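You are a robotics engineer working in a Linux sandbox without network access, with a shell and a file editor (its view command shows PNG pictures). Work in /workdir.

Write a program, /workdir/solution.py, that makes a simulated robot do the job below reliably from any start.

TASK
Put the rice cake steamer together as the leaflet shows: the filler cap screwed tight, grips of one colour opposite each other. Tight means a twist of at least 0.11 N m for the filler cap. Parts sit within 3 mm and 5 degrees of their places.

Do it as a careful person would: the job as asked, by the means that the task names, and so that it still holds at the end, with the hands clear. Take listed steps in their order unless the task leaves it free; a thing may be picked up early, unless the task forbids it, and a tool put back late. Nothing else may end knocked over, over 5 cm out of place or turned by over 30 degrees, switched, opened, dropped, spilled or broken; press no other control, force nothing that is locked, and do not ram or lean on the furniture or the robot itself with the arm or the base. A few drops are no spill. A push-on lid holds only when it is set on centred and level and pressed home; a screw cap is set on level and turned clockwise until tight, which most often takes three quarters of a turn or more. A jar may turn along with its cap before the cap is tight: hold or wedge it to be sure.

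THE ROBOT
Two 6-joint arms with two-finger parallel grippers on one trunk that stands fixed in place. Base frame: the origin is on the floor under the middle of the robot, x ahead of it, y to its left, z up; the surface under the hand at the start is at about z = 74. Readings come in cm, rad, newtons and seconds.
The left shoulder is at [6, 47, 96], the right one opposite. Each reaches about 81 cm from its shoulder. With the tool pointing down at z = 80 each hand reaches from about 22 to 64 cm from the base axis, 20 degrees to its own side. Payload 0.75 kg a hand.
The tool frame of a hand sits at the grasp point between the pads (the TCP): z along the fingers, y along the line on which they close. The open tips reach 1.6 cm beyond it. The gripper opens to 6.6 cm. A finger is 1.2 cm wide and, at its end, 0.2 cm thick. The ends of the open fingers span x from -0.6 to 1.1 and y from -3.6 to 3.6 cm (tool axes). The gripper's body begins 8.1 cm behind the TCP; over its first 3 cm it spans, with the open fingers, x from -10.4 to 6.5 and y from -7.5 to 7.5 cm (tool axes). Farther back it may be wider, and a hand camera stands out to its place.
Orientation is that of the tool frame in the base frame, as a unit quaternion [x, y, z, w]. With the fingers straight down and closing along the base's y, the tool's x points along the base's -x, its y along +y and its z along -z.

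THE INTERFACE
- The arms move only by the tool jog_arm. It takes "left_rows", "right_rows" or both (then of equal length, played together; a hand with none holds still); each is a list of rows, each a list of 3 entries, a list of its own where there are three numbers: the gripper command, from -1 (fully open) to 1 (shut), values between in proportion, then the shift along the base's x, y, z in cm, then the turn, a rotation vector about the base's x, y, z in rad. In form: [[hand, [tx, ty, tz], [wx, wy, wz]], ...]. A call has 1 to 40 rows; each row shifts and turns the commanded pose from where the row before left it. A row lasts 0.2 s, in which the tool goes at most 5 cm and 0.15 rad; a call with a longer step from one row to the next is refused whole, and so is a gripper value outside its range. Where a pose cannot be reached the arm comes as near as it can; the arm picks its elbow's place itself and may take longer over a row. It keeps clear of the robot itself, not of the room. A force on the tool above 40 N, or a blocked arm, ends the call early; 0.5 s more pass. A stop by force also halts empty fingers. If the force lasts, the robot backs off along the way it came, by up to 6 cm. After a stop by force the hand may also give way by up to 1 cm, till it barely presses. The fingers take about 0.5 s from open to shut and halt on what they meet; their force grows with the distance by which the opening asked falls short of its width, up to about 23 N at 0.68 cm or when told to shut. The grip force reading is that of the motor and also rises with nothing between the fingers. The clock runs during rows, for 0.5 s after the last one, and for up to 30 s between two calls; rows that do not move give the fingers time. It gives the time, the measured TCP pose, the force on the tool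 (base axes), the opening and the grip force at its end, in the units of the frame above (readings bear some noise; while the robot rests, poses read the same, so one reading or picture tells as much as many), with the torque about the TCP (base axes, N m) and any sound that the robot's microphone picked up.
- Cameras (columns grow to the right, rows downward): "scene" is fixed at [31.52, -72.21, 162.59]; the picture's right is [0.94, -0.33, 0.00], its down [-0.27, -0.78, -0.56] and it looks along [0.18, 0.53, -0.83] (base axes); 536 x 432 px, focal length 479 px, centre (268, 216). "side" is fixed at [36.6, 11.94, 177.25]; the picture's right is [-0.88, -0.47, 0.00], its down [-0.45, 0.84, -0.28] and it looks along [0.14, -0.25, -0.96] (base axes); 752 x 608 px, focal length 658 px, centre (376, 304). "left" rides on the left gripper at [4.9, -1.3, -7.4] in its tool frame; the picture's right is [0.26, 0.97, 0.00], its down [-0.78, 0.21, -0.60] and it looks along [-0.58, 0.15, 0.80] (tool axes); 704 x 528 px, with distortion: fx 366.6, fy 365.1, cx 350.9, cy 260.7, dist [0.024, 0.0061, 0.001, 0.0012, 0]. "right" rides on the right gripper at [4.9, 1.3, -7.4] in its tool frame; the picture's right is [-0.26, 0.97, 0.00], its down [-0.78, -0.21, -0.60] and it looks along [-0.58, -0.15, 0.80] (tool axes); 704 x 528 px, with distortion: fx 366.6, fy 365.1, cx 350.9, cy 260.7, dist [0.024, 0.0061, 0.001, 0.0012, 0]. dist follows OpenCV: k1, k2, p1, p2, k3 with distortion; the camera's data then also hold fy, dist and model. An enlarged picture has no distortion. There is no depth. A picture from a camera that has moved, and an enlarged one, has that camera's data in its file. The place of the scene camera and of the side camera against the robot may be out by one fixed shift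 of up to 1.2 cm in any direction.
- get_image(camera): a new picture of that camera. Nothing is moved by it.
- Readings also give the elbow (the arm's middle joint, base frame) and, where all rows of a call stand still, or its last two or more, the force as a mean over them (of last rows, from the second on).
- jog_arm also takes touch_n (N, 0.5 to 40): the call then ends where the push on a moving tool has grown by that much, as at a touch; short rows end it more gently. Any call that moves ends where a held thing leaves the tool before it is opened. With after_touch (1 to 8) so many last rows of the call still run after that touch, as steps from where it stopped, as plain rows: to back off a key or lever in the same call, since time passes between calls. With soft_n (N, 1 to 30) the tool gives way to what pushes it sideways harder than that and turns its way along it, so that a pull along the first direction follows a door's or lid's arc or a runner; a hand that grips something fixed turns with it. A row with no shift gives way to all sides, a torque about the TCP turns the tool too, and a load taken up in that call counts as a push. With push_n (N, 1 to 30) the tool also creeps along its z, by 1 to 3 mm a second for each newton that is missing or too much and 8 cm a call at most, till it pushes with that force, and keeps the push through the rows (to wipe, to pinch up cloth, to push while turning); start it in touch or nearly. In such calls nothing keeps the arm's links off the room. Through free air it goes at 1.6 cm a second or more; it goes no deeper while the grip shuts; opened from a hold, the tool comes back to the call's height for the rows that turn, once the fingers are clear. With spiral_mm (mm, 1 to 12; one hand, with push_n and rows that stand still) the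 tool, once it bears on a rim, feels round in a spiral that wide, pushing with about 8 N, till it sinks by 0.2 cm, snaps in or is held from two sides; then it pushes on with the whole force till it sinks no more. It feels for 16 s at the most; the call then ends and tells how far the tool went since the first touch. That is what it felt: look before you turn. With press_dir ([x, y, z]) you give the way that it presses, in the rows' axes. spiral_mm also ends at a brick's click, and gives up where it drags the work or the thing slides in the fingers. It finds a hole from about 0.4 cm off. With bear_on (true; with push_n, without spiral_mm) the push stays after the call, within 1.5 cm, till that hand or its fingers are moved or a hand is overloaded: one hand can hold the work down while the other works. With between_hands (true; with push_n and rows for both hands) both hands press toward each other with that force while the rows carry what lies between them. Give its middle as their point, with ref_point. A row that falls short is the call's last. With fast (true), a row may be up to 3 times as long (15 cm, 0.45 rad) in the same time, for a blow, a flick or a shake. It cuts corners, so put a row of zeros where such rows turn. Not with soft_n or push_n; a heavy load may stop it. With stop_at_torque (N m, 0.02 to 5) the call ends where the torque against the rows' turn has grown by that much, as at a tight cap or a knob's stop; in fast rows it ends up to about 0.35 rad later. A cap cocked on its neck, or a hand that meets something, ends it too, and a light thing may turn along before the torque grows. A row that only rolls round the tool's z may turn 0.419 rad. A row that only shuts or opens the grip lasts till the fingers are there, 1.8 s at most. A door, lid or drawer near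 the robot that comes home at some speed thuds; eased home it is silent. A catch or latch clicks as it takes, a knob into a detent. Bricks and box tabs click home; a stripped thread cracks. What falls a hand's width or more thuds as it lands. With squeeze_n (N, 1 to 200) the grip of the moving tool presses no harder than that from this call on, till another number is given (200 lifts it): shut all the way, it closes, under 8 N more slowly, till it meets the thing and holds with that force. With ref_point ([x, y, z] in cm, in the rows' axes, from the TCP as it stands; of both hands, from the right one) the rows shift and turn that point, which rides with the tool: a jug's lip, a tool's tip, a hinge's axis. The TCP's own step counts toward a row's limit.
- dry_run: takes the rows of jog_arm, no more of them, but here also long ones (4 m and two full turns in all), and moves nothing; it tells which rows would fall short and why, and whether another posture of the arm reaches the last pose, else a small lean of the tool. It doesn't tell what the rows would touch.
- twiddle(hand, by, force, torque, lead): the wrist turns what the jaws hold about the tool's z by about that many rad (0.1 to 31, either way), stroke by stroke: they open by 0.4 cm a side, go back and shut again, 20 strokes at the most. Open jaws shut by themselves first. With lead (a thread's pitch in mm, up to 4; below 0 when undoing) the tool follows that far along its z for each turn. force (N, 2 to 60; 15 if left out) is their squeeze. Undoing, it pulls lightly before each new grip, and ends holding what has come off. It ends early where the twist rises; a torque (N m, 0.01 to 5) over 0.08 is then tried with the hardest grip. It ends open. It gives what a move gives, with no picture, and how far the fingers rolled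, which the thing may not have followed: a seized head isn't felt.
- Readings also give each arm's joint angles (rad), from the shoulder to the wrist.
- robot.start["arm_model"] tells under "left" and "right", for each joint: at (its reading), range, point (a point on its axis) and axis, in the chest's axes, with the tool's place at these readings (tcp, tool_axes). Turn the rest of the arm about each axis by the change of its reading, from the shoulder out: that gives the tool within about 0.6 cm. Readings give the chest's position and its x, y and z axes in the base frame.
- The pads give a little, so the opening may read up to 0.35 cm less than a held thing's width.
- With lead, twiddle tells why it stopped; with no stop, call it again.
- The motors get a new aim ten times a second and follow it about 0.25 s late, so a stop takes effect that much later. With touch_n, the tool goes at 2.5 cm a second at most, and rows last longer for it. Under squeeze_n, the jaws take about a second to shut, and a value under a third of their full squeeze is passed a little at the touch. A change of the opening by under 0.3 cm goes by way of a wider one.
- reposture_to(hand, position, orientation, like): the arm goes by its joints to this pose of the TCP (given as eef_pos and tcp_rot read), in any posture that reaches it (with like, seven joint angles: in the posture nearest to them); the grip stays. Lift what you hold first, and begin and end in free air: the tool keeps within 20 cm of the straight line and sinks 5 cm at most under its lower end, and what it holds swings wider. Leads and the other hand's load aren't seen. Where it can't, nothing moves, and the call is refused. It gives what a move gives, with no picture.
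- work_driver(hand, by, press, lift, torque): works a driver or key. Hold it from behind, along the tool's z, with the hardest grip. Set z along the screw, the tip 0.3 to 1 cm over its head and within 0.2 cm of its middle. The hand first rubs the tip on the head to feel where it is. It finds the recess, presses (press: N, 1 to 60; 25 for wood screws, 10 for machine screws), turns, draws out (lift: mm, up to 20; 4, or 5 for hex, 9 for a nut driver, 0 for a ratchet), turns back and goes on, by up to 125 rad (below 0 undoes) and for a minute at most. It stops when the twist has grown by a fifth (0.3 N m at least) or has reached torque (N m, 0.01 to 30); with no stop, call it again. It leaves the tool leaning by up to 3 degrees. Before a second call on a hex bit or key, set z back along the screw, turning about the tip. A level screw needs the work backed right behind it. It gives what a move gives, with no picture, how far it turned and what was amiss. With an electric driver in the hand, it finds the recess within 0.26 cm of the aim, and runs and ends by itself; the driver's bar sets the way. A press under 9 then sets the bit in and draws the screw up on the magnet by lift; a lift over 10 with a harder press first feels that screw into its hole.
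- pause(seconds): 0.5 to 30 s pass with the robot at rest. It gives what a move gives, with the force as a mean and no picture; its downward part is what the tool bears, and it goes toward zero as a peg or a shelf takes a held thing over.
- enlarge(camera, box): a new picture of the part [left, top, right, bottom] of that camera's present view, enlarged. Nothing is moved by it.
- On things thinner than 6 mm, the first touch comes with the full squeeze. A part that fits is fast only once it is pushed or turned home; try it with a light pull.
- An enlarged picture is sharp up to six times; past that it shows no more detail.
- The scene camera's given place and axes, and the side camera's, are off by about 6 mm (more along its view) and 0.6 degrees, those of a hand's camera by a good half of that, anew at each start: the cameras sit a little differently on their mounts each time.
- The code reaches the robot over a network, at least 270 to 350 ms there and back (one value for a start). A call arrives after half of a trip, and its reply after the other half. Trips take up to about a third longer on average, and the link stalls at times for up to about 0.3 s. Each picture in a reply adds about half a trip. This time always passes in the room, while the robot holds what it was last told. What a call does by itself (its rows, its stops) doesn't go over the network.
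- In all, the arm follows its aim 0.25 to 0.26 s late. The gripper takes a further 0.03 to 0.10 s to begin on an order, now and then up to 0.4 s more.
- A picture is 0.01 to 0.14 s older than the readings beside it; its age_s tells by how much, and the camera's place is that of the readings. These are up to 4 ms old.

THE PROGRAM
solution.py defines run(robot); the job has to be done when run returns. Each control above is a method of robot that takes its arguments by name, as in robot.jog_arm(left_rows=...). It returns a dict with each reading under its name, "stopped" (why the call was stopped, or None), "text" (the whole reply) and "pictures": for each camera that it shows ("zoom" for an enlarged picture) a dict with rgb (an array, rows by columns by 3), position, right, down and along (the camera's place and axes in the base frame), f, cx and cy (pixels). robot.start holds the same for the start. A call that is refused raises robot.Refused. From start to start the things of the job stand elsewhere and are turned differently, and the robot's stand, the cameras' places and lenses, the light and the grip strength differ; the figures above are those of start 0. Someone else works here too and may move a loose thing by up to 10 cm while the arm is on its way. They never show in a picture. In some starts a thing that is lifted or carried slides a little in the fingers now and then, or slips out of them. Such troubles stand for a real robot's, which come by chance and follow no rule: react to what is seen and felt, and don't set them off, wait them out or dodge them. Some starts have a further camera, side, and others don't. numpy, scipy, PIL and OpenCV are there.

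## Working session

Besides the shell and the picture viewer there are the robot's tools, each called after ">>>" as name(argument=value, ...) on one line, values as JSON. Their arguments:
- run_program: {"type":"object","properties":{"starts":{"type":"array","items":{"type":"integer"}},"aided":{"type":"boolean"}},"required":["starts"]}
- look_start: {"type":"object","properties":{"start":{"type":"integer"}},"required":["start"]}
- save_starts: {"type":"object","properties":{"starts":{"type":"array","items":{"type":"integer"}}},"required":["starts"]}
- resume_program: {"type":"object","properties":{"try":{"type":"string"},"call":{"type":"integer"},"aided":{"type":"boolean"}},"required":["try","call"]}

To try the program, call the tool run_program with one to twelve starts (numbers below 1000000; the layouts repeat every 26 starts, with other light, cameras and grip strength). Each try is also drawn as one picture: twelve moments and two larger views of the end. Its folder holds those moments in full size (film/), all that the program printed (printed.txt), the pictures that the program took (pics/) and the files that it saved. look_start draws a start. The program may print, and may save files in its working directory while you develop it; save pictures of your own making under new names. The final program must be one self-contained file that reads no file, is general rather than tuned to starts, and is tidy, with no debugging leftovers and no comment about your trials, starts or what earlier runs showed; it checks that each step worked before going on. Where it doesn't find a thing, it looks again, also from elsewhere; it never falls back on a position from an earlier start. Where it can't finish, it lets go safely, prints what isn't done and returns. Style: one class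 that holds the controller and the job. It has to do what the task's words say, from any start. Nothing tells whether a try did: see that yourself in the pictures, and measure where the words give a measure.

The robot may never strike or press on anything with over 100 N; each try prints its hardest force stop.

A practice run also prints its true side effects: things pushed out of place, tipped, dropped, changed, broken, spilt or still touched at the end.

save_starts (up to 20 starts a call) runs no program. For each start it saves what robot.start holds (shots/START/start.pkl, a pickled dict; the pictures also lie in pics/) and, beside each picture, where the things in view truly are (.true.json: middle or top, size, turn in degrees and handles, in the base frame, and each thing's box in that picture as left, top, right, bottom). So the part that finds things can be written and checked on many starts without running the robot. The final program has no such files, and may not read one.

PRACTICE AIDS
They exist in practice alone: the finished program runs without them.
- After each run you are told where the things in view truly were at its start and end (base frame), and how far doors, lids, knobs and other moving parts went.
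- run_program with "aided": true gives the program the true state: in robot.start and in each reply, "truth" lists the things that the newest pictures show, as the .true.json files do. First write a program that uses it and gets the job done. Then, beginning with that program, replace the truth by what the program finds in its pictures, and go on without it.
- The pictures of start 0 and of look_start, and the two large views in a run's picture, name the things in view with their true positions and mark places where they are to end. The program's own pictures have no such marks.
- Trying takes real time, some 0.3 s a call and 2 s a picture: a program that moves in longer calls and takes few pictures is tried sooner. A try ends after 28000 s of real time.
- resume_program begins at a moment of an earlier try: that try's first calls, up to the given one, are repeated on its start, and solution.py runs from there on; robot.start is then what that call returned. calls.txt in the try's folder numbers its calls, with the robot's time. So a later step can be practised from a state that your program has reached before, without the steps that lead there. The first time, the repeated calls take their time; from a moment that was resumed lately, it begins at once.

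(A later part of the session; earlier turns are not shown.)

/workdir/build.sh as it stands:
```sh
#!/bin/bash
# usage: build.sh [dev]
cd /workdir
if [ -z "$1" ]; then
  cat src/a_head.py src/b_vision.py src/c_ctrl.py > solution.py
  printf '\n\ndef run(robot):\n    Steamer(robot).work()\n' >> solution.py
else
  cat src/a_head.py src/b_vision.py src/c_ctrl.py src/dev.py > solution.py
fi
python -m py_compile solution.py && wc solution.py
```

```bash
cd /workdir; cut -c1-170 runs/034_start620/log.txt; cat tmp/mockA.txt tmp/mockB.txt | grep -v "put together" | cut -c1-330
```

```text
961 -- call 460
961 INSTALL right seal (38.58 11.82 74.00) > (52.58 -57.76 82.83) tilt 28 swing 0 -36 effort 8.5
969   #1 see confirm seal (38.63 11.96 74.00) chg (0.05 0.13 0.00) err (0.03 0.26 0.00) lean 0.0/0.0 sh 0.65 n 42 sc 0.78 seen 1.00
972   #2 see confirm seal (38.63 11.98 74.00) chg (0.00 0.03 0.00) err (0.03 0.28 0.00) lean 0.0/0.0 sh 0.56 n 34 sc 0.86 seen 1.00
980   steer True from (-0.08 -0.08 0.58) to (0.17 0.14 -0.07) 6s rot 0.3 F [4.4, 5.6, 4.1] 
984   #3 held pick seal (38.53 11.86 76.82) chg (-0.15 -0.24 0.19) err (-0.07 0.15 0.22) lean 0.3/0.0 sh 0.93 n 42 
984   open 3.6
995   #4 held sight_guide seal (53.41 -58.85 89.93) chg (-0.09 0.13 0.05) err (-0.29 0.25 0.43) lean 0.3/3.0 sh 0.51 n 23 
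995   #4 see sight_guide nozzle (52.55 -57.73 82.83) chg (-0.03 0.03 0.00) err (-0.07 -0.06 0.00) lean 0.0/0.0 sh 1.00 n 23 sc 1.00 seen 1.00
998   #5 held enter seal (52.58 -57.76 88.64) chg (0.04 0.15 -0.09) err (-0.20 0.42 0.34) lean 2.1/3.0 sh 0.64 n 27 
1003   steer True from (-0.12 0.21 0.99) to (-0.04 0.00 0.07) 5s rot 0.5 F [-0.3, -0.6, 1.9] true (52.80 -58.40 87.40) tilt 4.0
1017   wiggle from (-0.04 0.00 1.42) to (0.42 0.02 1.16) F [0.2, 1.4, 16.2] true (53.30 -58.40 87.30) 2
1017   #6 held enter seal (53.03 -58.06 87.52) chg (-0.05 -0.06 0.02) err (-0.25 0.32 0.22) lean 2.4/2.0 sh 0.78 n 32 
1017   ENTER seal False
1020 SETBACK RuntimeError('the seal does not go in') []
1029   #7 held put_down seal (41.66 -5.97 76.55) chg (0.05 0.01 -0.02) err (-0.23 0.14 0.25) lean 0.4/0.0 sh 0.88 n 38 
1036   steer True from (-0.01 -0.03 0.94) to (0.03 0.08 0.30) 4s rot 0.5 F [-6.8, -6.1, 13.0] true (41.80 -5.80 74.00) tilt 1.0
1042   #8 see put_down seal (41.89 -5.54 74.00) chg (0.31 0.32 0.00) err (-0.01 0.26 0.00) lean 0.0/0.0 sh 0.57 n 35 sc 0.88 seen 1.00
1045 -- call 499
1045 INSTALL right seal (41.89 -5.54 74.00) > (52.58 -57.76 82.83) tilt 0 swing 0 -12 effort 6.8
1048   #9 see confirm seal (41.85 -5.59 74.00) chg (-0.04 -0.05 0.00) err (-0.05 0.21 0.00) lean 0.0/0.0 sh 0.83 n 57 sc 0.67 seen 1.00
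1051   #10 see confirm seal (41.85 -5.57 74.00) chg (0.01 0.02 0.00) err (-0.05 0.23 0.00) lean 0.0/0.0 sh 0.79 n 52 sc 0.79 seen 1.00
1054   steer True from (-0.29 -0.14 0.74) to (-0.13 0.01 0.03) 1s rot 0.2 F [-6.3, -9.8, 3.1] 
1058   #11 held pick seal (42.22 -5.11 76.89) chg (-0.00 0.03 0.22) err (-0.07 0.20 0.19) lean 0.7/1.0 sh 1.00 n 51 
1058   open 3.58
1066   #12 held sight_guide seal (54.90 -55.79 88.86) chg (-0.07 0.03 -0.70) err (-0.15 0.19 0.25) lean 4.8/4.0 sh 0.96 n 51 
1066   #12 see sight_guide nozzle (52.64 -57.60 82.83) chg (0.06 0.16 0.00) err (-0.09 -0.03 0.00) lean 0.0/0.0 sh 1.00 n 23 sc 1.00 seen 1.00
1070   #13 held enter seal (52.54 -57.67 88.71) chg (0.01 -0.01 -0.04) err (-0.15 0.13 0.21) lean 0.5/1.0 sh 0.98 n 51 
1076   steer True from (-0.02 -0.13 1.06) to (0.04 0.05 -0.07) 6s rot 0.3 F [1.8, -0.2, 3.2] true (52.80 -57.70 87.40) tilt 1.0
1089   wiggle from (0.04 0.05 1.28) to (0.07 -0.03 0.07) F [-0.5, -0.3, 2.3] true (52.80 -57.70 86.20) 1
1089   #14 held enter seal (52.61 -57.55 86.38) chg (0.00 -0.00 0.00) err (-0.20 0.15 0.28) lean 0.5/1.0 sh 0.67 n 35 
1089   ENTER seal True
1095   steer True from (0.11 0.03 0.55) to (0.09 0.05 0.22) 3s rot 0.2 F [1.7, 0.6, 9.7] true (52.80 -57.60 82.90) tilt 1.0
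1104   #16 see inspect lid (57.00 -61.58 81.50) chg (0.21 0.17 0.00) err (0.00 0.12 0.00) lean 0.0/0.0 sh 0.70 n 117 sc 0.90 seen 0.90
1104   #16 seated inspect seal (52.84 -57.47 82.84) chg (-0.03 0.03 0.01) err (-0.06 0.13 -0.06) lean 0.0/0.0 sh 1.00 n 34 
1104 END real 269
== 0 cpu 61 rows 3021 calls 586 pics 187 hops 5 best 125 of 24 left 0 [survey travel room -0.1 [ 55. 550.  -9. 500. 200.] other 71 lim (array([4]), array([-0.09,  0.51,  0.56, -0.1 ,  2.22, -0.54]))] r:POT(65,-18)>(63,-30)c2 IN:guard/c6t28 r:POT(63,-30)>(59,-44)c2 r:grip(50,-1)>(55,-28)t20 [hop lid put_down seen lid 0.32] l:lid(
== 1 cpu 72 rows 3201 calls 612 pics 195 hops 7 best 126 of 24 left 0 [survey travel room -0.1 [ 55. 550.  -9. 500. 200.] other 71 lim (array([4]), array([-0.09,  0.51,  0.56, -0.1 ,  2.23, -0.54]))] r:POT(59,-20)>(59,-46)c2 r:grip(48,-5)>(53,-26)t10 [hop lid put_down seen lid 0.31] l:lid(65,7)>(56,-7)t50 [in seal seated seen 0.
== 2 cpu 71 rows 3138 calls 608 pics 195 hops 7 best 118 of 24 left 0 r:seal(58,-27)>(55,-47)t0 r:POT(59,-7)>(53,-29)c3 IN:guard/c5t28 r:grip(35,8)>(43,-17)t20 r:grip(38,0)>(37,-27)t10 l:lid(58,16)>(37,2)t10 [in seal seated seen 0.38] [in seal seated seen 0.38] l:seal(37,17)>(33,-1)t0 [in seal seated seen 0.38] l:grip(46,34)>(33
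== 3 cpu 60 rows 3346 calls 618 pics 197 hops 7 best 116 of 24 left 0 r:seal(47,-18)>(43,-57)t0 r:POT(58,-1)>(51,-11)c2 r:POT(51,-11)>(55,-45)c2 r:cap(39,-3)>(51,-23)t0 l:lid(65,39)>(44,-8)t28 [in seal seated seen 0.31] [in seal seated seen 0.38] r:seal(65,-19)>(55,-25)t28 [in seal seated seen 0.31] l:seal(44,27)>(37,-3)t10 [in 
== 4 cpu 81 rows 3793 calls 683 pics 214 hops 10 best 137 of 24 left 0 r:seal(41,-8)>(45,-53)t0 r:seal(42,0)>(53,-57)t10 l:POT(63,7)>(44,-3)c2 IN:guard/c6t28 r:POT(44,-3)>(56,-7)c3 r:cap(52,-21)>(60,-57)t0 r:POT(56,-7)>(56,-41)c2 l:lid(65,46)>(44,0)t10 [in seal seated seen 0.38] [in seal seated seen 0.31] l:seal(45,29)>(41,-3)t1
== 5 cpu 57 rows 3123 calls 600 pics 192 hops 6 best 115 of 24 left 0 r:seal(41,-9)>(34,-7)t0 r:POT(57,-8)>(50,-9)c2 r:seal(65,-30)>(58,-49)t20 r:POT(50,-9)>(56,-31)c2 l:lid(60,16)>(49,-8)t36 [in seal seated seen 0.38] [in seal seated seen 0.38] [in tube inspect seen lid 0.31] IN:grip/c7t20 [in grip inspect seen lid 0.32] l:grip
== 6 cpu 50 rows 3236 calls 602 pics 192 hops 6 best 112 of 24 left 0 r:POT(57,-1)>(55,-9)c2 r:POT(55,-9)>(55,-39)c2 l:lid(61,23)>(54,0)t28 IN:lid/c3t28 [in seal seated seen 0.38] [in seal seated seen 0.38] [in seal seated seen 0.38] l:seal(41,45)>(35,-1)t0 [in seal seated seen 0.38] [in tube inspect seen lid 0.31] l:grip(39,20)
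== 7 cpu 71 rows 3126 calls 613 pics 195 hops 7 best 131 of 24 left 0 r:POT(56,-17)>(56,-24)c2 r:grip(50,0)>(58,-42)t20 l:grip(63,1)>(40,-18)t50 l:lid(70,24)>(54,1)t36 IN:lid/c3t28 r:cap(39,5)>(46,-8)t20 [in seal seated seen 0.38] [in seal seated seen 0.38] [in seal seated seen 0.38] l:seal(43,11)>(40,-6)t20 [in seal seated seen
== 8 cpu 91 rows 3893 calls 708 pics 223 hops 11 best 155 of 24 left 0 l:grip(51,18)>(38,1)t10 l:POT(67,13)>(58,11)c2 r:guard(69,-10)>(46,-41)t50 l:POT(58,11)>(62,-2)c3 r:POT(62,-2)>(62,-24)c3 r:POT(62,-24)>(60,-32)c2 r:POT(60,-32)>(52,-38)c2 l:lid(70,47)>(58,8)t20 l:seal(37,21)>(38,-12)t28 r:grip(38,1)>(38,-26)t10 r:cap(45,5)>(
== 9 cpu 100 rows 3690 calls 675 pics 212 hops 10 best 124 of 24 left 0 r:guard(60,-31)>(44,-63)t0 r:POT(60,-3)>(59,-44)c2 r:POT(59,-44)>(53,-54)c2 r:seal(37,-7)>(35,-18)t0 r:seal(44,0)>(51,-18)t10 l:lid(61,27)>(38,-1)t10 [in seal seated seen 0.38] l:seal(36,11)>(35,-2)t10 [in seal seated seen 0.38] l:seal(34,18)>(35,-2)t10 [in 
== 10 cpu 55 rows 2966 calls 560 pics 180 hops 4 best 105 of 24 left 0 r:POT(56,-14)>(56,-39)c2 l:lid(56,8)>(54,1)t28 IN:lid/c4t28 [in seal seated seen 0.38] [in seal seated seen 0.38] [in seal seated seen 0.38] [in seal seated seen 0.38] [in tube inspect seen lid 0.26] IN:grip/c7t20 l:grip(36,18)>(35,-1)t10 l:grip(48,32)>(35,-1
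== 11 cpu 64 rows 3542 calls 627 pics 201 hops 7 best 134 of 21 left 0 r:seal(60,-25)>(45,-11)t10 r:POT(63,-8)>(59,-13)c2 r:POT(59,-13)>(65,-37)c2 r:POT(65,-37)>(63,-59)c2 r:POT(63,-59)>(53,-67)c2 l:lid(67,18)>(58,-2)t44 IN:lid/c5t28 [in seal seated seen 0.38] [in seal seated seen 0.38] [in seal seated seen 0.38] r:seal(46,4)>(4
== 12 cpu 67 rows 3219 calls 603 pics 192 hops 6 best 130 of 24 left 0 [survey travel room -0.1 [ 55. 550.  -9. 500. 200.] other 71 lim (array([4]), array([-0.09,  0.51,  0.56, -0.1 ,  2.22, -0.54]))] r:seal(63,-30)>(47,-24)t10 r:cap(72,-32)>(53,-72)t28 r:POT(63,-13)>(65,-36)c2 r:POT(65,-36)>(57,-56)c2 r:grip(47,-15)>(55,-26)t0 
== 13 cpu 83 rows 3790 calls 680 pics 214 hops 10 best 138 of 24 left 0 r:seal(62,-9)>(40,-37)t28 l:POT(61,5)>(60,-5)c4 r:guard(66,-25)>(43,-54)t20 r:POT(60,-5)>(64,-43)c2 r:POT(64,-43)>(52,-49)c2 r:seal(47,-6)>(54,-23)t0 l:lid(64,30)>(53,-6)t44 r:cap(39,3)>(48,-9)t10 [in seal seated seen 0.38] [in seal seated seen 0.38] [in sea
== 14 cpu 86 rows 3332 calls 637 pics 202 hops 8 best 136 of 24 left 0 [survey travel room -0.1 [ 55. 550.  -9. 500. 200.] other 71 lim (array([4]), array([-0.09,  0.51,  0.56, -0.1 ,  2.22, -0.54]))] r:POT(64,-23)>(60,-26)c2 r:guard(76,-51)>(53,-73)t36 r:POT(60,-26)>(60,-46)c2 r:grip(42,1)>(54,-26)t10 r:cap(45,-8)>(39,-22)t0 l:
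== 15 cpu 59 rows 3223 calls 621 pics 197 hops 7 best 119 of 24 left 0 r:seal(50,-24)>(48,-43)t0 r:POT(59,3)>(59,-20)c3 r:POT(59,-20)>(53,-28)c2 l:lid(67,34)>(51,1)t20 IN:lid/c3t28 [in seal seated seen 0.38] [in seal seated seen 0.38] [in seal seated seen 0.38] l:seal(37,9)>(38,-3)t10 [in seal seated seen 0.38] l:grip(45,37)>(37
== 16 cpu 76 rows 3909 calls 718 pics 226 hops 12 best 165 of 24 left 0 l:grip(50,17)>(43,9)t0 l:POT(65,17)>(59,13)c2 r:guard(65,-6)>(56,-43)t44 l:POT(59,13)>(59,0)c3 r:cap(55,-27)>(42,-34)t0 r:POT(59,0)>(59,-20)c3 r:POT(59,-20)>(57,-40)c2 l:lid(69,44)>(58,0)t36 r:lid(58,0)>(60,-17)t36 r:seal(43,4)>(55,-20)t20 [in seal seated se
== 17 cpu 75 rows 3504 calls 651 pics 204 hops 8 best 127 of 24 left 0 l:POT(62,5)>(58,7)c2 l:POT(58,7)>(54,-6)c4 r:POT(54,-6)>(54,-38)c2 l:lid(63,40)>(53,-7)t44 l:cap(41,22)>(36,0)t0 [in seal seated seen 0.38] [in seal seated seen 0.38] l:seal(35,14)>(36,-2)t10 [in seal seated seen 0.38] l:seal(35,29)>(36,0)t0 [in seal seated s
== 18 cpu 73 rows 3840 calls 692 pics 216 hops 10 best 143 of 24 left 0 l:POT(59,19)>(58,15)c2 l:POT(58,15)>(56,1)c3 r:guard(68,-15)>(41,-38)t36 r:POT(56,1)>(64,-32)c3 r:POT(64,-32)>(52,-38)c2 l:lid(55,41)>(57,-2)t44 IN:lid/c4t28 l:seal(42,4)>(34,-11)t28 [in seal seated seen 0.38] l:seal(37,14)>(34,4)t0 [in seal seated seen 0.38
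== 19 cpu 70 rows 3387 calls 634 pics 202 hops 8 best 125 of 24 left 0 r:POT(65,-14)>(60,-21)c2 r:POT(60,-21)>(58,-49)c2 r:grip(42,-7)>(55,-27)t0 r:seal(49,-6)>(53,-19)t10 r:seal(46,2)>(55,-67)t20 l:lid(66,11)>(50,-4)t36 [in seal seated seen 0.38] [in seal seated seen 0.38] l:seal(43,9)>(43,-5)t20 [in seal seated seen 0.31] l:gr
== 20 cpu 70 rows 3425 calls 656 pics 207 hops 9 best 122 of 24 left 0 [survey travel room -0.1 [ 55. 550.  -9. 500. 200.] other 71 lim (array([4]), array([-0.09,  0.51,  0.56, -0.1 ,  2.22, -0.54]))] r:cap(66,-33)>(56,-64)t20 r:POT(62,-14)>(62,-28)c2 r:seal(48,-29)>(40,-28)t0 r:POT(62,-28)>(52,-40)c2 r:seal(46,-13)>(54,-22)t0 r
== 21 cpu 79 rows 3764 calls 684 pics 214 hops 10 best 137 of 24 left 0 r:guard(68,-20)>(43,-50)t36 l:POT(59,5)>(64,-3)c4 r:POT(64,-3)>(64,-41)c3 r:POT(64,-41)>(52,-49)c2 r:seal(45,4)>(60,-29)t20 r:cap(46,-4)>(40,-13)t10 l:lid(65,40)>(43,1)t10 [in seal seated seen 0.38] [in seal seated seen 0.38] l:seal(54,22)>(40,-5)t20 [in sea
== 22 cpu 81 rows 3566 calls 635 pics 202 hops 8 best 126 of 24 left 0 r:guard(66,-37)>(42,-72)t10 r:POT(64,-15)>(59,-59)c2 r:POT(59,-59)>(51,-67)c2 r:seal(45,-9)>(39,-27)t0 r:grip(46,3)>(55,-27)t20 [hop lid put_down seen lid 0.32] l:lid(66,7)>(52,-8)t50 [in seal seated seen 0.31] [in seal seated seen 0.38] [in seal seated seen 
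== 23 cpu 60 rows 3623 calls 631 pics 202 hops 8 best 135 of 18 left 0 r:seal(49,6)>(45,-22)t36 r:seal(47,-5)>(53,-20)t10 r:guard(70,-45)>(48,-1)t20 r:POT(68,-18)>(63,-64)c2 r:POT(63,-64)>(53,-68)c2 l:lid(67,14)>(48,-1)t36 [in seal seated seen 0.38] [in seal seated seen 0.38] [in seal seated seen 0.38] [in seal seated seen 0.38]
== 24 cpu 66 rows 3483 calls 659 pics 207 hops 9 best 118 of 24 left 0 r:POT(56,-2)>(47,-1)c2 r:seal(39,-13)>(33,-15)t0 r:POT(47,-1)>(53,-37)c2 l:lid(62,39)>(42,-4)t20 [in seal seated seen 0.38] l:seal(36,8)>(31,0)t0 [in seal seated seen 0.38] l:seal(38,22)>(31,0)t0 [in seal seated seen 0.38] l:seal(33,42)>(31,0)t0 [in seal seat
== 25 cpu 65 rows 3131 calls 595 pics 190 hops 6 best 116 of 24 left 0 r:POT(60,-15)>(60,-43)c2 r:seal(42,1)>(52,-19)t10 l:lid(61,16)>(49,1)t20 IN:lid/c3t28 [in seal seated seen 0.38] [in seal seated seen 0.38] [in seal seated seen 0.38] l:seal(42,13)>(36,-3)t10 [in tube inspect seen lid 0.26] l:grip(46,23)>(36,-3)t10 IN:grip/c9
```

```bash
cd /workdir && ./build.sh && cp solution.py final_v3.py && diff final_v2.py solution.py; awk 'length>120' solution.py | wc -l; grep -cE "truth|pickle|EXPERIMENT|SNAP" solution.py; pgrep -f mock.py
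```

```text
 1824 12178 95094 solution.py
66c66
< GUARD_REACH, WORK_REACH, HOOK_DEPTH, LONGEST_PUSH = 63.0, 57.5, 2.2, 15.0
---
> GUARD_REACH, WORK_REACH, EASY_REACH, HOOK_DEPTH, LONGEST_PUSH = 63.0, 57.5, 58.0, 2.2, 15.0
69a70
> SEEMS_HIGHER = 0.17  # how far up its line of sight a held seal or tube is seen
1116c1117
<         nearer = min(limit, max(apart(thing.p, self.right.shoulder) - 4, 58 * fallen(thing)))
---
>         nearer = min(limit, max(apart(thing.p, self.right.shoulder) - 4, EASY_REACH * fallen(thing)))
1139a1141,1142
>         if thing.kind == 'seal' and apart(thing.p, self.right.shoulder) > EASY_REACH:
>             tilts = tilts[:2]  # a hand that leans more sees a seal almost edge on: it had better come nearer first
1244c1247,1248
<                       (self.plan_hop(thing, max(apart(thing.p, self.right.shoulder) - 4, 58)) for thing in things),
---
>                       (self.plan_hop(thing, max(apart(thing.p, self.right.shoulder) - 4, EASY_REACH))
>                        for thing in things),
1601c1605,1607
<                     return pose.p + SHAPES[guide.kind].height * pose.axes[:, 2]
---
>                     sight = self.held_foot(arm) - view.eye
>                     allowance = SEEMS_HIGHER * (guide.kind == 'nozzle') * sight * [1, 1, 0] / sight[2]
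>                     return pose.p + SHAPES[guide.kind].height * pose.axes[:, 2] + allowance
1635c1641
<         for _ in range(3):
---
>         for _ in range(1 if thing.kind == 'seal' else 3):  # a seal that catches tips over in the fingers
0
0
```

>>> run_program(starts=[2006,2007,2009,2010,2011,2013,2014,2015,2016,2018,2021,2024])

```text
start 2006: the program ran to its end; ended at 1854 s after 907 calls; force stops 0; side effects: none; picture: runs/035_start2006/film.png
truly, at the start (base frame, cm): steamer pot middle [63.2, 7.7, 78.2], turned 149.0 degrees; splash guard middle [69.5, -19.8, 75.3], turned 2.0 degrees; steamer lid middle [65.3, 46.1, 76.9], turned -21.0 degrees; rubber seal middle [47.1, 42.2, 74.6], turned -126.0 degrees; bamboo tube middle [42.3, -18.1, 81.2], turned -89.0 degrees; woven grip middle [54.1, 28.9, 76.7], turned -98.0 degrees; rubber seal middle [45.5, 29.8, 74.6], turned 47.0 degrees; bamboo tube middle [42.4, -24.1, 81.2], turned -89.0 degrees; woven grip middle [40.0, 18.4, 76.7], turned 87.0 degrees; rubber seal middle [42.1, -0.6, 74.6], turned -86.0 degrees; bamboo tube middle [42.4, -30.1, 81.2], turned -89.0 degrees; woven grip middle [68.3, 27.4, 76.7], turned -10.0 degrees; rubber seal middle [41.9, -8.6, 74.6], turned -22.0 degrees; bamboo tube middle [42.5, -36.1, 81.2], turned -89.0 degrees; woven grip middle [48.6, 51.1, 76.7], turned 12.0 degrees; filler cap middle [52.6, -21.2, 74.9], turned -128.0 degrees
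truly, at the end (base frame, cm): steamer pot middle [59.0, -45.4, 78.2], turned 148.0 degrees; splash guard middle [59.0, -45.4, 79.9], turned -31.0 degrees; steamer lid middle [59.1, -45.4, 84.4], turned -130.0 degrees; rubber seal middle [53.4, -45.9, 83.5], turned 145.0 degrees; bamboo tube middle [53.3, -45.9, 90.1], turned -131.0 degrees; woven grip middle [64.9, -44.9, 86.8], turned 152.0 degrees; rubber seal middle [58.6, -39.7, 83.5], turned 28.0 degrees; bamboo tube middle [58.6, -39.6, 90.1], turned -115.0 degrees; woven grip middle [59.7, -51.3, 86.8], turned 12.0 degrees; rubber seal middle [64.9, -44.9, 83.5], turned -135.0 degrees; bamboo tube middle [59.7, -51.3, 90.1], turned -111.0 degrees; woven grip middle [53.2, -46.0, 86.8], turned -101.0 degrees; rubber seal middle [59.6, -51.2, 83.5], turned -127.0 degrees; bamboo tube middle [64.9, -45.0, 90.1], turned -105.0 degrees; woven grip middle [58.6, -39.6, 86.8], turned -96.0 degrees; filler cap middle [59.1, -45.4, 84.5], turned -20.0 degrees
The steamer is put together.

start 2007: the program ran to its end; ended at 1663 s after 789 calls; force stops 0; side effects: none; picture: runs/035_start2007/film.png
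truly, at the start (base frame, cm): steamer pot middle [57.6, -8.6, 78.2], turned -92.0 degrees; splash guard middle [59.1, -47.6, 75.3], turned -50.0 degrees; steamer lid middle [60.7, 16.0, 76.9], turned -169.0 degrees; rubber seal middle [41.3, -9.8, 74.6], turned 167.0 degrees; bamboo tube middle [41.4, -30.3, 81.2], turned -94.0 degrees; woven grip middle [40.8, 4.5, 76.7], turned -58.0 degrees; rubber seal middle [33.3, 6.5, 74.6], turned -142.0 degrees; bamboo tube middle [41.0, -36.3, 81.2], turned -94.0 degrees; woven grip middle [41.2, 23.7, 76.7], turned 108.0 degrees; rubber seal middle [33.7, -15.2, 74.6], turned -172.0 degrees; bamboo tube middle [40.5, -42.3, 81.2], turned -94.0 degrees; woven grip middle [51.5, 34.0, 76.7], turned -44.0 degrees; rubber seal middle [65.4, -30.5, 74.6], turned -65.0 degrees; bamboo tube middle [40.1, -48.2, 81.2], turned -94.0 degrees; woven grip middle [49.1, 41.2, 76.7], turned 52.0 degrees; filler cap middle [33.8, -21.9, 74.9], turned 143.0 degrees
truly, at the end (base frame, cm): steamer pot middle [55.7, -38.5, 78.2], turned -89.0 degrees; splash guard middle [55.7, -38.4, 79.9], turned -27.0 degrees; steamer lid middle [55.6, -38.5, 84.4], turned 84.0 degrees; rubber seal middle [59.3, -43.0, 83.5], turned 102.0 degrees; bamboo tube middle [51.9, -33.9, 90.1], turned -103.0 degrees; woven grip middle [59.3, -43.0, 86.8], turned -51.0 degrees; rubber seal middle [51.2, -42.1, 83.5], turned -174.0 degrees; bamboo tube middle [60.2, -34.8, 90.1], turned -122.0 degrees; woven grip middle [60.1, -34.7, 86.8], turned 59.0 degrees; rubber seal middle [60.1, -34.8, 83.5], turned 150.0 degrees; bamboo tube middle [59.3, -42.9, 90.1], turned -132.0 degrees; woven grip middle [51.9, -33.9, 86.8], turned -107.0 degrees; rubber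 seal middle [52.0, -34.0, 83.5], turned -109.0 degrees; bamboo tube middle [51.1, -42.1, 90.1], turned -90.0 degrees; woven grip middle [51.0, -42.1, 86.8], turned -40.0 degrees; filler cap middle [55.6, -38.5, 84.5], turned -113.0 degrees
Setback: the seal has moved
The steamer is put together.

start 2009: the program ran to its end; ended at 1768 s after 853 calls; force stops 0; side effects: none; picture: runs/035_start2009/film.png
truly, at the start (base frame, cm): steamer pot middle [56.5, -17.8, 78.2], turned 172.0 degrees; splash guard middle [67.7, -49.4, 75.3], turned -21.0 degrees; steamer lid middle [70.4, 24.6, 76.9], turned 49.0 degrees; rubber seal middle [41.1, -2.8, 74.6], turned 12.0 degrees; bamboo tube middle [45.9, -41.7, 81.2], turned -89.0 degrees; woven grip middle [51.5, 38.5, 76.7], turned 33.0 degrees; rubber seal middle [43.6, 11.4, 74.6], turned 6.0 degrees; bamboo tube middle [46.1, -47.7, 81.2], turned -89.0 degrees; woven grip middle [50.5, 0.2, 76.7], turned 154.0 degrees; rubber seal middle [40.9, -11.6, 74.6], turned 41.0 degrees; bamboo tube middle [46.2, -53.7, 81.2], turned -89.0 degrees; woven grip middle [45.5, 19.3, 76.7], turned 67.0 degrees; rubber seal middle [40.7, -25.3, 74.6], turned -86.0 degrees; bamboo tube middle [46.4, -59.7, 81.2], turned -89.0 degrees; woven grip middle [63.4, 1.5, 76.7], turned -57.0 degrees; filler cap middle [39.8, 5.2, 74.9], turned -28.0 degrees
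truly, at the end (base frame, cm): steamer pot middle [57.9, -23.4, 78.2], turned 171.0 degrees; splash guard middle [57.9, -23.4, 79.9], turned -2.0 degrees; steamer lid middle [57.9, -23.5, 84.4], turned -99.0 degrees; rubber seal middle [54.4, -18.9, 83.5], turned -85.0 degrees; bamboo tube middle [62.5, -20.1, 90.1], turned -48.0 degrees; woven grip middle [54.4, -18.9, 86.8], turned -23.0 degrees; rubber seal middle [53.2, -27.0, 83.5], turned -14.0 degrees; bamboo tube middle [61.3, -28.2, 90.1], turned -68.0 degrees; woven grip middle [62.5, -20.0, 86.8], turned 127.0 degrees; rubber seal middle [62.5, -20.1, 83.5], turned 69.0 degrees; bamboo tube middle [54.4, -18.9, 90.1], turned -42.0 degrees; woven grip middle [61.3, -28.2, 86.8], turned 23.0 degrees; rubber seal middle [61.3, -28.2, 83.5], turned -136.0 degrees; bamboo tube middle [53.2, -27.0, 90.1], turned -49.0 degrees; woven grip middle [53.1, -27.0, 86.8], turned -92.0 degrees; filler cap middle [57.9, -23.5, 84.5], turned 51.0 degrees
Setback: the grip is not where it was
Setback: the lid has left the fingers
The steamer is put together.

start 2010: the program ran to its end; ended at 1413 s after 740 calls; force stops 2, the hardest at 46 N; side effects: none; picture: runs/035_start2010/film.png
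truly, at the start (base frame, cm): steamer pot middle [67.4, 13.5, 78.2], turned -96.0 degrees; splash guard middle [69.1, -10.2, 75.3], turned -100.0 degrees; steamer lid middle [70.2, 47.2, 76.9], turned 146.0 degrees; rubber seal middle [37.9, 21.9, 74.6], turned -49.0 degrees; bamboo tube middle [46.5, -5.3, 81.2], turned -82.0 degrees; woven grip middle [51.9, 18.4, 76.7], turned 139.0 degrees; rubber seal middle [64.5, 28.8, 74.6], turned -54.0 degrees; bamboo tube middle [47.3, -11.2, 81.2], turned -82.0 degrees; woven grip middle [44.2, 29.5, 76.7], turned 21.0 degrees; rubber seal middle [38.0, -5.1, 74.6], turned 36.0 degrees; bamboo tube middle [48.1, -17.2, 81.2], turned -82.0 degrees; woven grip middle [45.7, 51.0, 76.7], turned 42.0 degrees; rubber seal middle [38.5, -18.5, 74.6], turned 16.0 degrees; bamboo tube middle [48.9, -23.1, 81.2], turned -82.0 degrees; woven grip middle [52.0, 30.7, 76.7], turned 12.0 degrees; filler cap middle [45.0, 5.5, 74.9], turned 47.0 degrees
truly, at the end (base frame, cm): steamer pot middle [53.8, -41.3, 78.2], turned -99.0 degrees; splash guard middle [53.8, -41.2, 79.9], turned -174.0 degrees; steamer lid middle [53.7, -41.3, 84.4], turned -43.0 degrees; rubber seal middle [39.5, 26.4, 74.6], turned -21.0 degrees; bamboo tube middle [46.5, -5.3, 81.2], turned -82.0 degrees; woven grip middle [39.2, -11.5, 76.7], turned 109.0 degrees; rubber seal middle [64.5, 28.8, 74.6], turned -54.0 degrees; bamboo tube middle [47.3, -11.2, 81.2], turned -82.0 degrees; woven grip middle [44.2, 29.5, 76.7], turned 21.0 degrees; rubber seal middle [53.5, -35.6, 83.5], turned -38.0 degrees; bamboo tube middle [48.1, -17.2, 81.2], turned -82.0 degrees; woven grip middle [45.7, 51.0, 76.7], turned 42.0 degrees; rubber seal middle [59.5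, -41.1, 83.5], turned -55.0 degrees; bamboo tube middle [48.9, -23.1, 81.2], turned -82.0 degrees; woven grip middle [52.0, 30.7, 76.7], turned 12.0 degrees; filler cap middle [53.7, -41.3, 84.5], turned 83.0 degrees
Setback: the lid is not where it was
Setback: row 1 steps farther than a row can; nothing moved
Setback: row 1 steps farther than a row can; nothing moved
Setback: the seal is not where it was
Setback: row 1 steps farther than a row can; nothing moved
Setback: the fingers missed the seal
Setback: the left arm was stopped: stopped in row 1 (left hand): the force on the tool passed its limit at 46 N (the readings are from after the stop); the commanded pose is now the measured one
Setback: row 1 steps farther than a row can; nothing moved
Setback: the left arm was stopped: stopped in row 3 (left hand): the force on the tool passed its limit at 40 N (the readings are from after the stop); the commanded pose is now the measured one
Setback: the seal is not where it was
Setback: row 1 steps farther than a row can; nothing moved
Not done: seal, seal, tube, tube, tube, tube, grip, grip, grip, grip

start 2011: the program ran to its end; ended at 1793 s after 826 calls; force stops 0; side effects: none; picture: runs/035_start2011/film.png
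truly, at the start (base frame, cm): steamer pot middle [60.5, -3.4, 78.2], turned 78.0 degrees; splash guard middle [60.2, -31.5, 75.3], turned 77.0 degrees; steamer lid middle [61.2, 27.4, 76.9], turned -91.0 degrees; rubber seal middle [36.9, 12.0, 74.6], turned 171.0 degrees; bamboo tube middle [43.3, -27.3, 81.2], turned -97.0 degrees; woven grip middle [46.3, 33.8, 76.7], turned -91.0 degrees; rubber seal middle [34.5, 18.8, 74.6], turned -1.0 degrees; bamboo tube middle [42.6, -33.2, 81.2], turned -97.0 degrees; woven grip middle [43.7, 16.9, 76.7], turned 29.0 degrees; rubber seal middle [37.2, -7.2, 74.6], turned -94.0 degrees; bamboo tube middle [41.9, -39.2, 81.2], turned -97.0 degrees; woven grip middle [44.3, 49.1, 76.7], turned 46.0 degrees; rubber seal middle [44.7, 0.8, 74.6], turned -23.0 degrees; bamboo tube middle [41.2, -45.2, 81.2], turned -97.0 degrees; woven grip middle [56.8, 41.9, 76.7], turned -154.0 degrees; filler cap middle [43.2, -14.3, 74.9], turned -24.0 degrees
truly, at the end (base frame, cm): steamer pot middle [59.0, -44.6, 78.2], turned 76.0 degrees; splash guard middle [59.0, -44.7, 79.9], turned 94.0 degrees; steamer lid middle [59.0, -44.7, 84.4], turned 173.0 degrees; rubber seal middle [55.5, -40.1, 83.5], turned 64.0 degrees; bamboo tube middle [54.4, -48.2, 90.1], turned -136.0 degrees; woven grip middle [62.7, -49.4, 86.8], turned -135.0 degrees; rubber seal middle [54.5, -48.2, 83.5], turned -51.0 degrees; bamboo tube middle [55.5, -40.0, 90.1], turned -105.0 degrees; woven grip middle [63.6, -41.1, 86.8], turned -90.0 degrees; rubber seal middle [63.6, -41.1, 83.5], turned -141.0 degrees; bamboo tube middle [62.7, -49.3, 90.1], turned -105.0 degrees; woven grip middle [55.4, -40.0, 86.8], turned -113.0 degrees; rubber seal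 middle [62.6, -49.2, 83.5], turned -89.0 degrees; bamboo tube middle [63.6, -41.1, 90.1], turned -101.0 degrees; woven grip middle [54.4, -48.3, 86.8], turned 79.0 degrees; filler cap middle [59.0, -44.7, 84.5], turned 77.0 degrees
The steamer is put together.

start 2013: the program ran to its end; ended at 1750 s after 846 calls; force stops 0; side effects: none; picture: runs/035_start2013/film.png
truly, at the start (base frame, cm): steamer pot middle [63.3, -8.3, 78.2], turned 75.0 degrees; splash guard middle [69.4, -41.5, 75.3], turned -62.0 degrees; steamer lid middle [67.0, 18.9, 76.9], turned -130.0 degrees; rubber seal middle [46.7, 4.1, 74.6], turned -170.0 degrees; bamboo tube middle [49.2, -34.6, 81.2], turned -87.0 degrees; woven grip middle [46.8, 28.9, 76.7], turned 73.0 degrees; rubber seal middle [60.3, -25.5, 74.6], turned 4.0 degrees; bamboo tube middle [49.5, -40.6, 81.2], turned -87.0 degrees; woven grip middle [45.9, 14.3, 76.7], turned 56.0 degrees; rubber seal middle [44.6, -4.4, 74.6], turned 78.0 degrees; bamboo tube middle [49.8, -46.6, 81.2], turned -87.0 degrees; woven grip middle [46.2, 22.2, 76.7], turned 10.0 degrees; rubber seal middle [47.0, -19.1, 74.6], turned 39.0 degrees; bamboo tube middle [50.1, -52.6, 81.2], turned -87.0 degrees; woven grip middle [52.8, 38.7, 76.7], turned -70.0 degrees; filler cap middle [49.3, -27.3, 74.9], turned -96.0 degrees
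truly, at the end (base frame, cm): steamer pot middle [50.1, -66.8, 78.2], turned 72.0 degrees; splash guard middle [50.0, -66.8, 79.9], turned -41.0 degrees; steamer lid middle [50.2, -66.8, 84.4], turned 93.0 degrees; rubber seal middle [45.9, -62.9, 83.5], turned 104.0 degrees; bamboo tube middle [45.9, -62.9, 90.1], turned -123.0 degrees; woven grip middle [46.0, -63.0, 86.8], turned -26.0 degrees; rubber seal middle [54.5, -70.7, 83.5], turned -62.0 degrees; bamboo tube middle [46.4, -71.1, 90.1], turned -145.0 degrees; woven grip middle [54.0, -62.4, 86.8], turned -49.0 degrees; rubber seal middle [46.3, -71.1, 83.5], turned -63.0 degrees; bamboo tube middle [54.0, -62.5, 90.1], turned -103.0 degrees; woven grip middle [54.6, -70.7, 86.8], turned 9.0 degrees; rubber seal middle [54.1, -62.5, 83.5], turned 31.0 degrees; bamboo tube middle [54.5, -70.7, 90.1], turned -72.0 degrees; woven grip middle [46.4, -71.1, 86.8], turned 155.0 degrees; filler cap middle [50.2, -66.8, 84.5], turned 56.0 degrees
The steamer is put together.

start 2014: the program ran to its end; ended at 1678 s after 803 calls; force stops 0; side effects: none; picture: runs/035_start2014/film.png
truly, at the start (base frame, cm): steamer pot middle [63.1, -13.3, 78.2], turned -8.0 degrees; splash guard middle [64.6, -57.2, 75.3], turned -160.0 degrees; steamer lid middle [65.1, 12.1, 76.9], turned -3.0 degrees; rubber seal middle [47.6, 17.1, 74.6], turned -28.0 degrees; bamboo tube middle [44.7, -38.9, 81.2], turned -94.0 degrees; woven grip middle [47.4, 4.1, 76.7], turned -169.0 degrees; rubber seal middle [63.0, -30.6, 74.6], turned -112.0 degrees; bamboo tube middle [44.3, -44.9, 81.2], turned -94.0 degrees; woven grip middle [38.7, 13.7, 76.7], turned 137.0 degrees; rubber seal middle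 [43.9, -32.3, 74.6], turned 103.0 degrees; bamboo tube middle [43.9, -50.9, 81.2], turned -94.0 degrees; woven grip middle [52.3, 25.8, 76.7], turned -179.0 degrees; rubber seal middle [50.8, -32.1, 74.6], turned 3.0 degrees; bamboo tube middle [43.4, -56.9, 81.2], turned -94.0 degrees; woven grip middle [47.5, -15.3, 76.7], turned 87.0 degrees; filler cap middle [72.6, -32.4, 74.9], turned 173.0 degrees
truly, at the end (base frame, cm): steamer pot middle [56.1, -65.5, 78.2], turned -6.0 degrees; splash guard middle [56.1, -65.5, 79.9], turned -144.0 degrees; steamer lid middle [56.3, -65.6, 84.4], turned -114.0 degrees; rubber seal middle [50.9, -67.7, 83.5], turned -90.0 degrees; bamboo tube middle [50.9, -67.7, 90.1], turned -128.0 degrees; woven grip middle [61.7, -63.5, 86.8], turned 80.0 degrees; rubber seal middle [54.2, -60.2, 83.5], turned 180.0 degrees; bamboo tube middle [54.3, -60.1, 90.1], turned -135.0 degrees; woven grip middle [54.3, -60.2, 86.8], turned 95.0 degrees; rubber seal middle [61.8, -63.5, 83.5], turned 127.0 degrees; bamboo tube middle [58.4, -71.0, 90.1], turned -109.0 degrees; woven grip middle [50.9, -67.7, 86.8], turned 99.0 degrees; rubber seal middle [58.4, -71.0, 83.5], turned 56.0 degrees; bamboo tube middle [61.7, -63.5, 90.1], turned -105.0 degrees; woven grip middle [58.4, -71.0, 86.8], turned 59.0 degrees; filler cap middle [56.3, -65.6, 84.5], turned -108.0 degrees
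The steamer is put together.

start 2015: the program ran to its end; ended at 1752 s after 854 calls; force stops 0; side effects: none; picture: runs/035_start2015/film.png
truly, at the start (base frame, cm): steamer pot middle [61.5, 5.0, 78.2], turned -90.0 degrees; splash guard middle [66.6, -25.2, 75.3], turned -167.0 degrees; steamer lid middle [64.0, 30.2, 76.9], turned 161.0 degrees; rubber seal middle [47.3, -6.6, 74.6], turned -102.0 degrees; bamboo tube middle [41.8, -18.8, 81.2], turned -66.0 degrees; woven grip middle [42.2, 27.9, 76.7], turned 72.0 degrees; rubber seal middle [43.7, 19.2, 74.6], turned -1.0 degrees; bamboo tube middle [44.2, -24.3, 81.2], turned -66.0 degrees; woven grip middle [43.9, 11.4, 76.7], turned -158.0 degrees; rubber seal middle [62.5, -9.2, 74.6], turned 85.0 degrees; bamboo tube middle [46.7, -29.7, 81.2], turned -66.0 degrees; woven grip middle [66.0, 46.8, 76.7], turned -27.0 degrees; rubber seal middle [40.3, -8.4, 74.6], turned -118.0 degrees; bamboo tube middle [49.2, -35.2, 81.2], turned -66.0 degrees; woven grip middle [42.9, 52.4, 76.7], turned 177.0 degrees; filler cap middle [39.4, 3.9, 74.9], turned 155.0 degrees
truly, at the end (base frame, cm): steamer pot middle [53.6, -51.0, 78.2], turned -95.0 degrees; splash guard middle [53.7, -51.1, 79.9], turned -147.0 degrees; steamer lid middle [53.7, -50.9, 84.4], turned 116.0 degrees; rubber seal middle [55.5, -45.4, 83.5], turned -110.0 degrees; bamboo tube middle [48.1, -49.0, 90.1], turned -106.0 degrees; woven grip middle [55.5, -45.3, 86.8], turned -31.0 degrees; rubber seal middle [48.2, -49.0, 83.5], turned -76.0 degrees; bamboo tube middle [51.7, -56.4, 90.1], turned -142.0 degrees; woven grip middle [59.1, -52.8, 86.8], turned -156.0 degrees; rubber seal middle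 [59.2, -52.8, 83.5], turned 65.0 degrees; bamboo tube middle [55.5, -45.4, 90.1], turned -128.0 degrees; woven grip middle [51.6, -56.4, 86.8], turned -158.0 degrees; rubber seal middle [51.7, -56.4, 83.5], turned -107.0 degrees; bamboo tube middle [59.2, -52.8, 90.1], turned -82.0 degrees; woven grip middle [48.1, -48.9, 86.8], turned 42.0 degrees; filler cap middle [53.7, -50.9, 84.5], turned -136.0 degrees
The steamer is put together.

start 2016: the program ran to its end; ended at 1718 s after 818 calls; force stops 0; side effects: none; picture: runs/035_start2016/film.png
truly, at the start (base frame, cm): steamer pot middle [64.8, -23.6, 78.2], turned 67.0 degrees; splash guard middle [76.0, -51.6, 75.3], turned 166.0 degrees; steamer lid middle [62.7, 5.5, 76.9], turned -86.0 degrees; rubber seal middle [40.9, 22.6, 74.6], turned 37.0 degrees; bamboo tube middle [46.0, -37.5, 81.2], turned -90.0 degrees; woven grip middle [42.8, 1.2, 76.7], turned 107.0 degrees; rubber seal middle [47.6, -20.3, 74.6], turned -23.0 degrees; bamboo tube middle [46.0, -43.5, 81.2], turned -90.0 degrees; woven grip middle [44.7, 14.0, 76.7], turned -82.0 degrees; rubber seal middle [39.1, -42.0, 74.6], turned 72.0 degrees; bamboo tube middle [46.0, -49.5, 81.2], turned -90.0 degrees; woven grip middle [42.2, 28.8, 76.7], turned 85.0 degrees; rubber seal middle [42.1, -28.1, 74.6], turned 96.0 degrees; bamboo tube middle [46.0, -55.5, 81.2], turned -90.0 degrees; woven grip middle [54.1, 29.7, 76.7], turned 86.0 degrees; filler cap middle [45.6, -8.1, 74.9], turned 152.0 degrees
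truly, at the end (base frame, cm): steamer pot middle [60.5, -39.3, 78.2], turned 68.0 degrees; splash guard middle [60.6, -39.3, 79.9], turned -158.0 degrees; steamer lid middle [60.6, -39.2, 84.4], turned 179.0 degrees; rubber seal middle [56.4, -43.2, 83.5], turned 37.0 degrees; bamboo tube middle [64.7, -35.1, 90.1], turned -82.0 degrees; woven grip middle [64.6, -43.3, 86.8], turned 106.0 degrees; rubber seal middle [56.6, -35.0, 83.5], turned -86.0 degrees; bamboo tube middle [64.6, -43.3, 90.1], turned -95.0 degrees; woven grip middle [64.7, -35.0, 86.8], turned -127.0 degrees; rubber seal middle [64.8, -35.2, 83.5], turned 50.0 degrees; bamboo tube middle [56.6, -35.0, 90.1], turned -51.0 degrees; woven grip middle [56.7, -35.0, 86.8], turned 15.0 degrees; rubber seal middle [64.6, -43.3, 83.5], turned 63.0 degrees; bamboo tube middle [56.4, -43.2, 90.1], turned -75.0 degrees; woven grip middle [56.4, -43.1, 86.8], turned 14.0 degrees; filler cap middle [60.6, -39.2, 84.5], turned -114.0 degrees
The steamer is put together.

start 2018: the program ran to its end; ended at 2051 s after 970 calls; force stops 0; side effects: none; picture: runs/035_start2018/film.png
truly, at the start (base frame, cm): steamer pot middle [65.0, 17.5, 78.2], turned -89.0 degrees; splash guard middle [65.2, -6.6, 75.3], turned 159.0 degrees; steamer lid middle [69.0, 44.6, 76.9], turned -82.0 degrees; rubber seal middle [47.7, 28.0, 74.6], turned 157.0 degrees; bamboo tube middle [44.7, -7.1, 81.2], turned -92.0 degrees; woven grip middle [49.7, 37.5, 76.7], turned 109.0 degrees; rubber seal middle [44.5, 19.4, 74.6], turned -19.0 degrees; bamboo tube middle [44.4, -13.0, 81.2], turned -92.0 degrees; woven grip middle [45.7, 60.5, 76.7], turned -139.0 degrees; rubber seal middle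 [42.1, 35.9, 74.6], turned 125.0 degrees; bamboo tube middle [44.2, -19.0, 81.2], turned -92.0 degrees; woven grip middle [50.9, 17.4, 76.7], turned -157.0 degrees; rubber seal middle [43.9, 4.3, 74.6], turned -70.0 degrees; bamboo tube middle [44.0, -25.0, 81.2], turned -92.0 degrees; woven grip middle [48.6, 49.8, 76.7], turned -8.0 degrees; filler cap middle [55.3, -27.5, 74.9], turned 168.0 degrees
truly, at the end (base frame, cm): steamer pot middle [57.7, -37.6, 78.2], turned -82.0 degrees; splash guard middle [57.7, -37.7, 79.9], turned 119.0 degrees; steamer lid middle [57.7, -37.7, 84.4], turned -130.0 degrees; rubber seal middle [58.3, -43.4, 83.5], turned 4.0 degrees; bamboo tube middle [51.9, -38.2, 90.1], turned -127.0 degrees; woven grip middle [51.8, -38.3, 86.8], turned 24.0 degrees; rubber seal middle [57.3, -31.9, 83.5], turned -42.0 degrees; bamboo tube middle [58.3, -43.5, 90.1], turned -131.0 degrees; woven grip middle [58.3, -43.6, 86.8], turned 133.0 degrees; rubber seal middle [51.9, -38.2, 83.5], turned 22.0 degrees; bamboo tube middle [57.2, -31.9, 90.1], turned -114.0 degrees; woven grip middle [63.6, -37.2, 86.8], turned 114.0 degrees; rubber seal middle [63.5, -37.1, 83.5], turned -163.0 degrees; bamboo tube middle [63.6, -37.1, 90.1], turned -112.0 degrees; woven grip middle [57.1, -31.9, 86.8], turned -105.0 degrees; filler cap middle [57.7, -37.7, 84.5], turned -94.0 degrees
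Setback: the guard is not where it was
The steamer is put together.

start 2021: the program ran to its end; ended at 1724 s after 848 calls; force stops 0; side effects: none; picture: runs/035_start2021/film.png
truly, at the start (base frame, cm): steamer pot middle [65.5, -14.8, 78.2], turned -17.0 degrees; splash guard middle [61.2, -42.9, 75.3], turned -93.0 degrees; steamer lid middle [66.0, 11.4, 76.9], turned -73.0 degrees; rubber seal middle [43.0, 9.2, 74.6], turned 60.0 degrees; bamboo tube middle [43.9, -34.7, 81.2], turned -90.0 degrees; woven grip middle [42.1, -7.1, 76.7], turned -15.0 degrees; rubber seal middle [49.4, -6.0, 74.6], turned 164.0 degrees; bamboo tube middle [43.8, -40.7, 81.2], turned -90.0 degrees; woven grip middle [60.5, 34.1, 76.7], turned -46.0 degrees; rubber seal middle [46.6, 2.3, 74.6], turned 165.0 degrees; bamboo tube middle [43.8, -46.7, 81.2], turned -90.0 degrees; woven grip middle [47.2, 16.0, 76.7], turned 27.0 degrees; rubber seal middle [42.3, -16.4, 74.6], turned 49.0 degrees; bamboo tube middle [43.8, -52.7, 81.2], turned -90.0 degrees; woven grip middle [42.0, 22.3, 76.7], turned 89.0 degrees; filler cap middle [47.9, -23.6, 74.9], turned 30.0 degrees
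truly, at the end (base frame, cm): steamer pot middle [60.0, -41.7, 78.2], turned -20.0 degrees; splash guard middle [60.1, -41.7, 79.9], turned -78.0 degrees; steamer lid middle [60.0, -41.6, 84.4], turned -133.0 degrees; rubber seal middle [54.3, -41.8, 83.5], turned -21.0 degrees; bamboo tube middle [60.2, -47.5, 90.1], turned -104.0 degrees; woven grip middle [59.8, -36.0, 86.8], turned -52.0 degrees; rubber seal middle [59.9, -35.8, 83.5], turned -179.0 degrees; bamboo tube middle [65.9, -41.4, 90.1], turned -94.0 degrees; woven grip middle [54.3, -41.8, 86.8], turned -136.0 degrees; rubber seal middle [60.2, -47.4, 83.5], turned 56.0 degrees; bamboo tube middle [59.8, -35.9, 90.1], turned -80.0 degrees; woven grip middle [60.1, -47.5, 86.8], turned -44.0 degrees; rubber seal middle [65.9, -41.5, 83.5], turned 14.0 degrees; bamboo tube middle [54.2, -41.9, 90.1], turned -73.0 degrees; woven grip middle [66.0, -41.3, 86.8], turned -4.0 degrees; filler cap middle [60.0, -41.6, 84.5], turned 148.0 degrees
Setback: the lid is not where it was
The steamer is put together.

start 2024: the program ran to its end; ended at 5585 s after 3651 calls; force stops 0; side effects: none; picture: runs/035_start2024/film.png
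truly, at the start (base frame, cm): steamer pot middle [64.3, -15.5, 78.2], turned -90.0 degrees; splash guard middle [66.8, -37.6, 75.3], turned -175.0 degrees; steamer lid middle [66.3, 7.9, 76.9], turned 75.0 degrees; rubber seal middle [38.6, 11.7, 74.6], turned -101.0 degrees; bamboo tube middle [45.6, -36.3, 81.2], turned -100.0 degrees; woven grip middle [49.1, 10.8, 76.7], turned -134.0 degrees; rubber seal middle [40.1, -19.3, 74.6], turned 103.0 degrees; bamboo tube middle [44.5, -42.2, 81.2], turned -100.0 degrees; woven grip middle [42.7, 27.7, 76.7], turned 103.0 degrees; rubber seal middle [45.7, -9.5, 74.6], turned -74.0 degrees; bamboo tube middle [43.5, -48.1, 81.2], turned -100.0 degrees; woven grip middle [46.8, 20.6, 76.7], turned 170.0 degrees; rubber seal middle [38.7, 0.4, 74.6], turned 155.0 degrees; bamboo tube middle [42.5, -54.0, 81.2], turned -100.0 degrees; woven grip middle [46.8, 3.0, 76.7], turned -89.0 degrees; filler cap middle [50.3, -21.1, 74.9], turned 88.0 degrees
truly, at the end (base frame, cm): steamer pot middle [61.0, -23.3, 78.2], turned -97.0 degrees; splash guard middle [61.0, -23.3, 79.9], turned -164.0 degrees; steamer lid middle [49.1, -16.0, 81.6], turned -32.0 degrees; rubber seal middle [38.6, 11.7, 74.6], turned -101.0 degrees; bamboo tube middle [44.7, -36.6, 81.2], turned -98.0 degrees; woven grip middle [49.1, 10.8, 76.7], turned -134.0 degrees; rubber seal middle [37.6, -17.3, 74.6], turned 158.0 degrees; bamboo tube middle [43.9, -42.5, 81.2], turned -98.0 degrees; woven grip middle [42.7, 27.7, 76.7], turned 103.0 degrees; rubber seal middle [51.8, -58.0, 74.6], turned -130.0 degrees; bamboo tube middle [43.1, -48.5, 81.2], turned -97.0 degrees; woven grip middle [46.8, 20.6, 76.7], turned 170.0 degrees; rubber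 seal middle [55.8, -50.2, 74.6], turned 98.0 degrees; bamboo tube middle [42.3, -54.4, 81.2], turned -97.0 degrees; woven grip middle [57.7, -42.1, 76.7], turned -133.0 degrees; filler cap middle [41.8, -70.4, 74.9], turned -24.0 degrees
Setback: the cap does not get tight
Setback: the cap does not get tight
Setback: the cap does not get tight
Setback: the fingers missed the cap
Not done: cap, seal, seal, seal, seal, tube, tube, tube, tube, grip, grip, grip, grip
```

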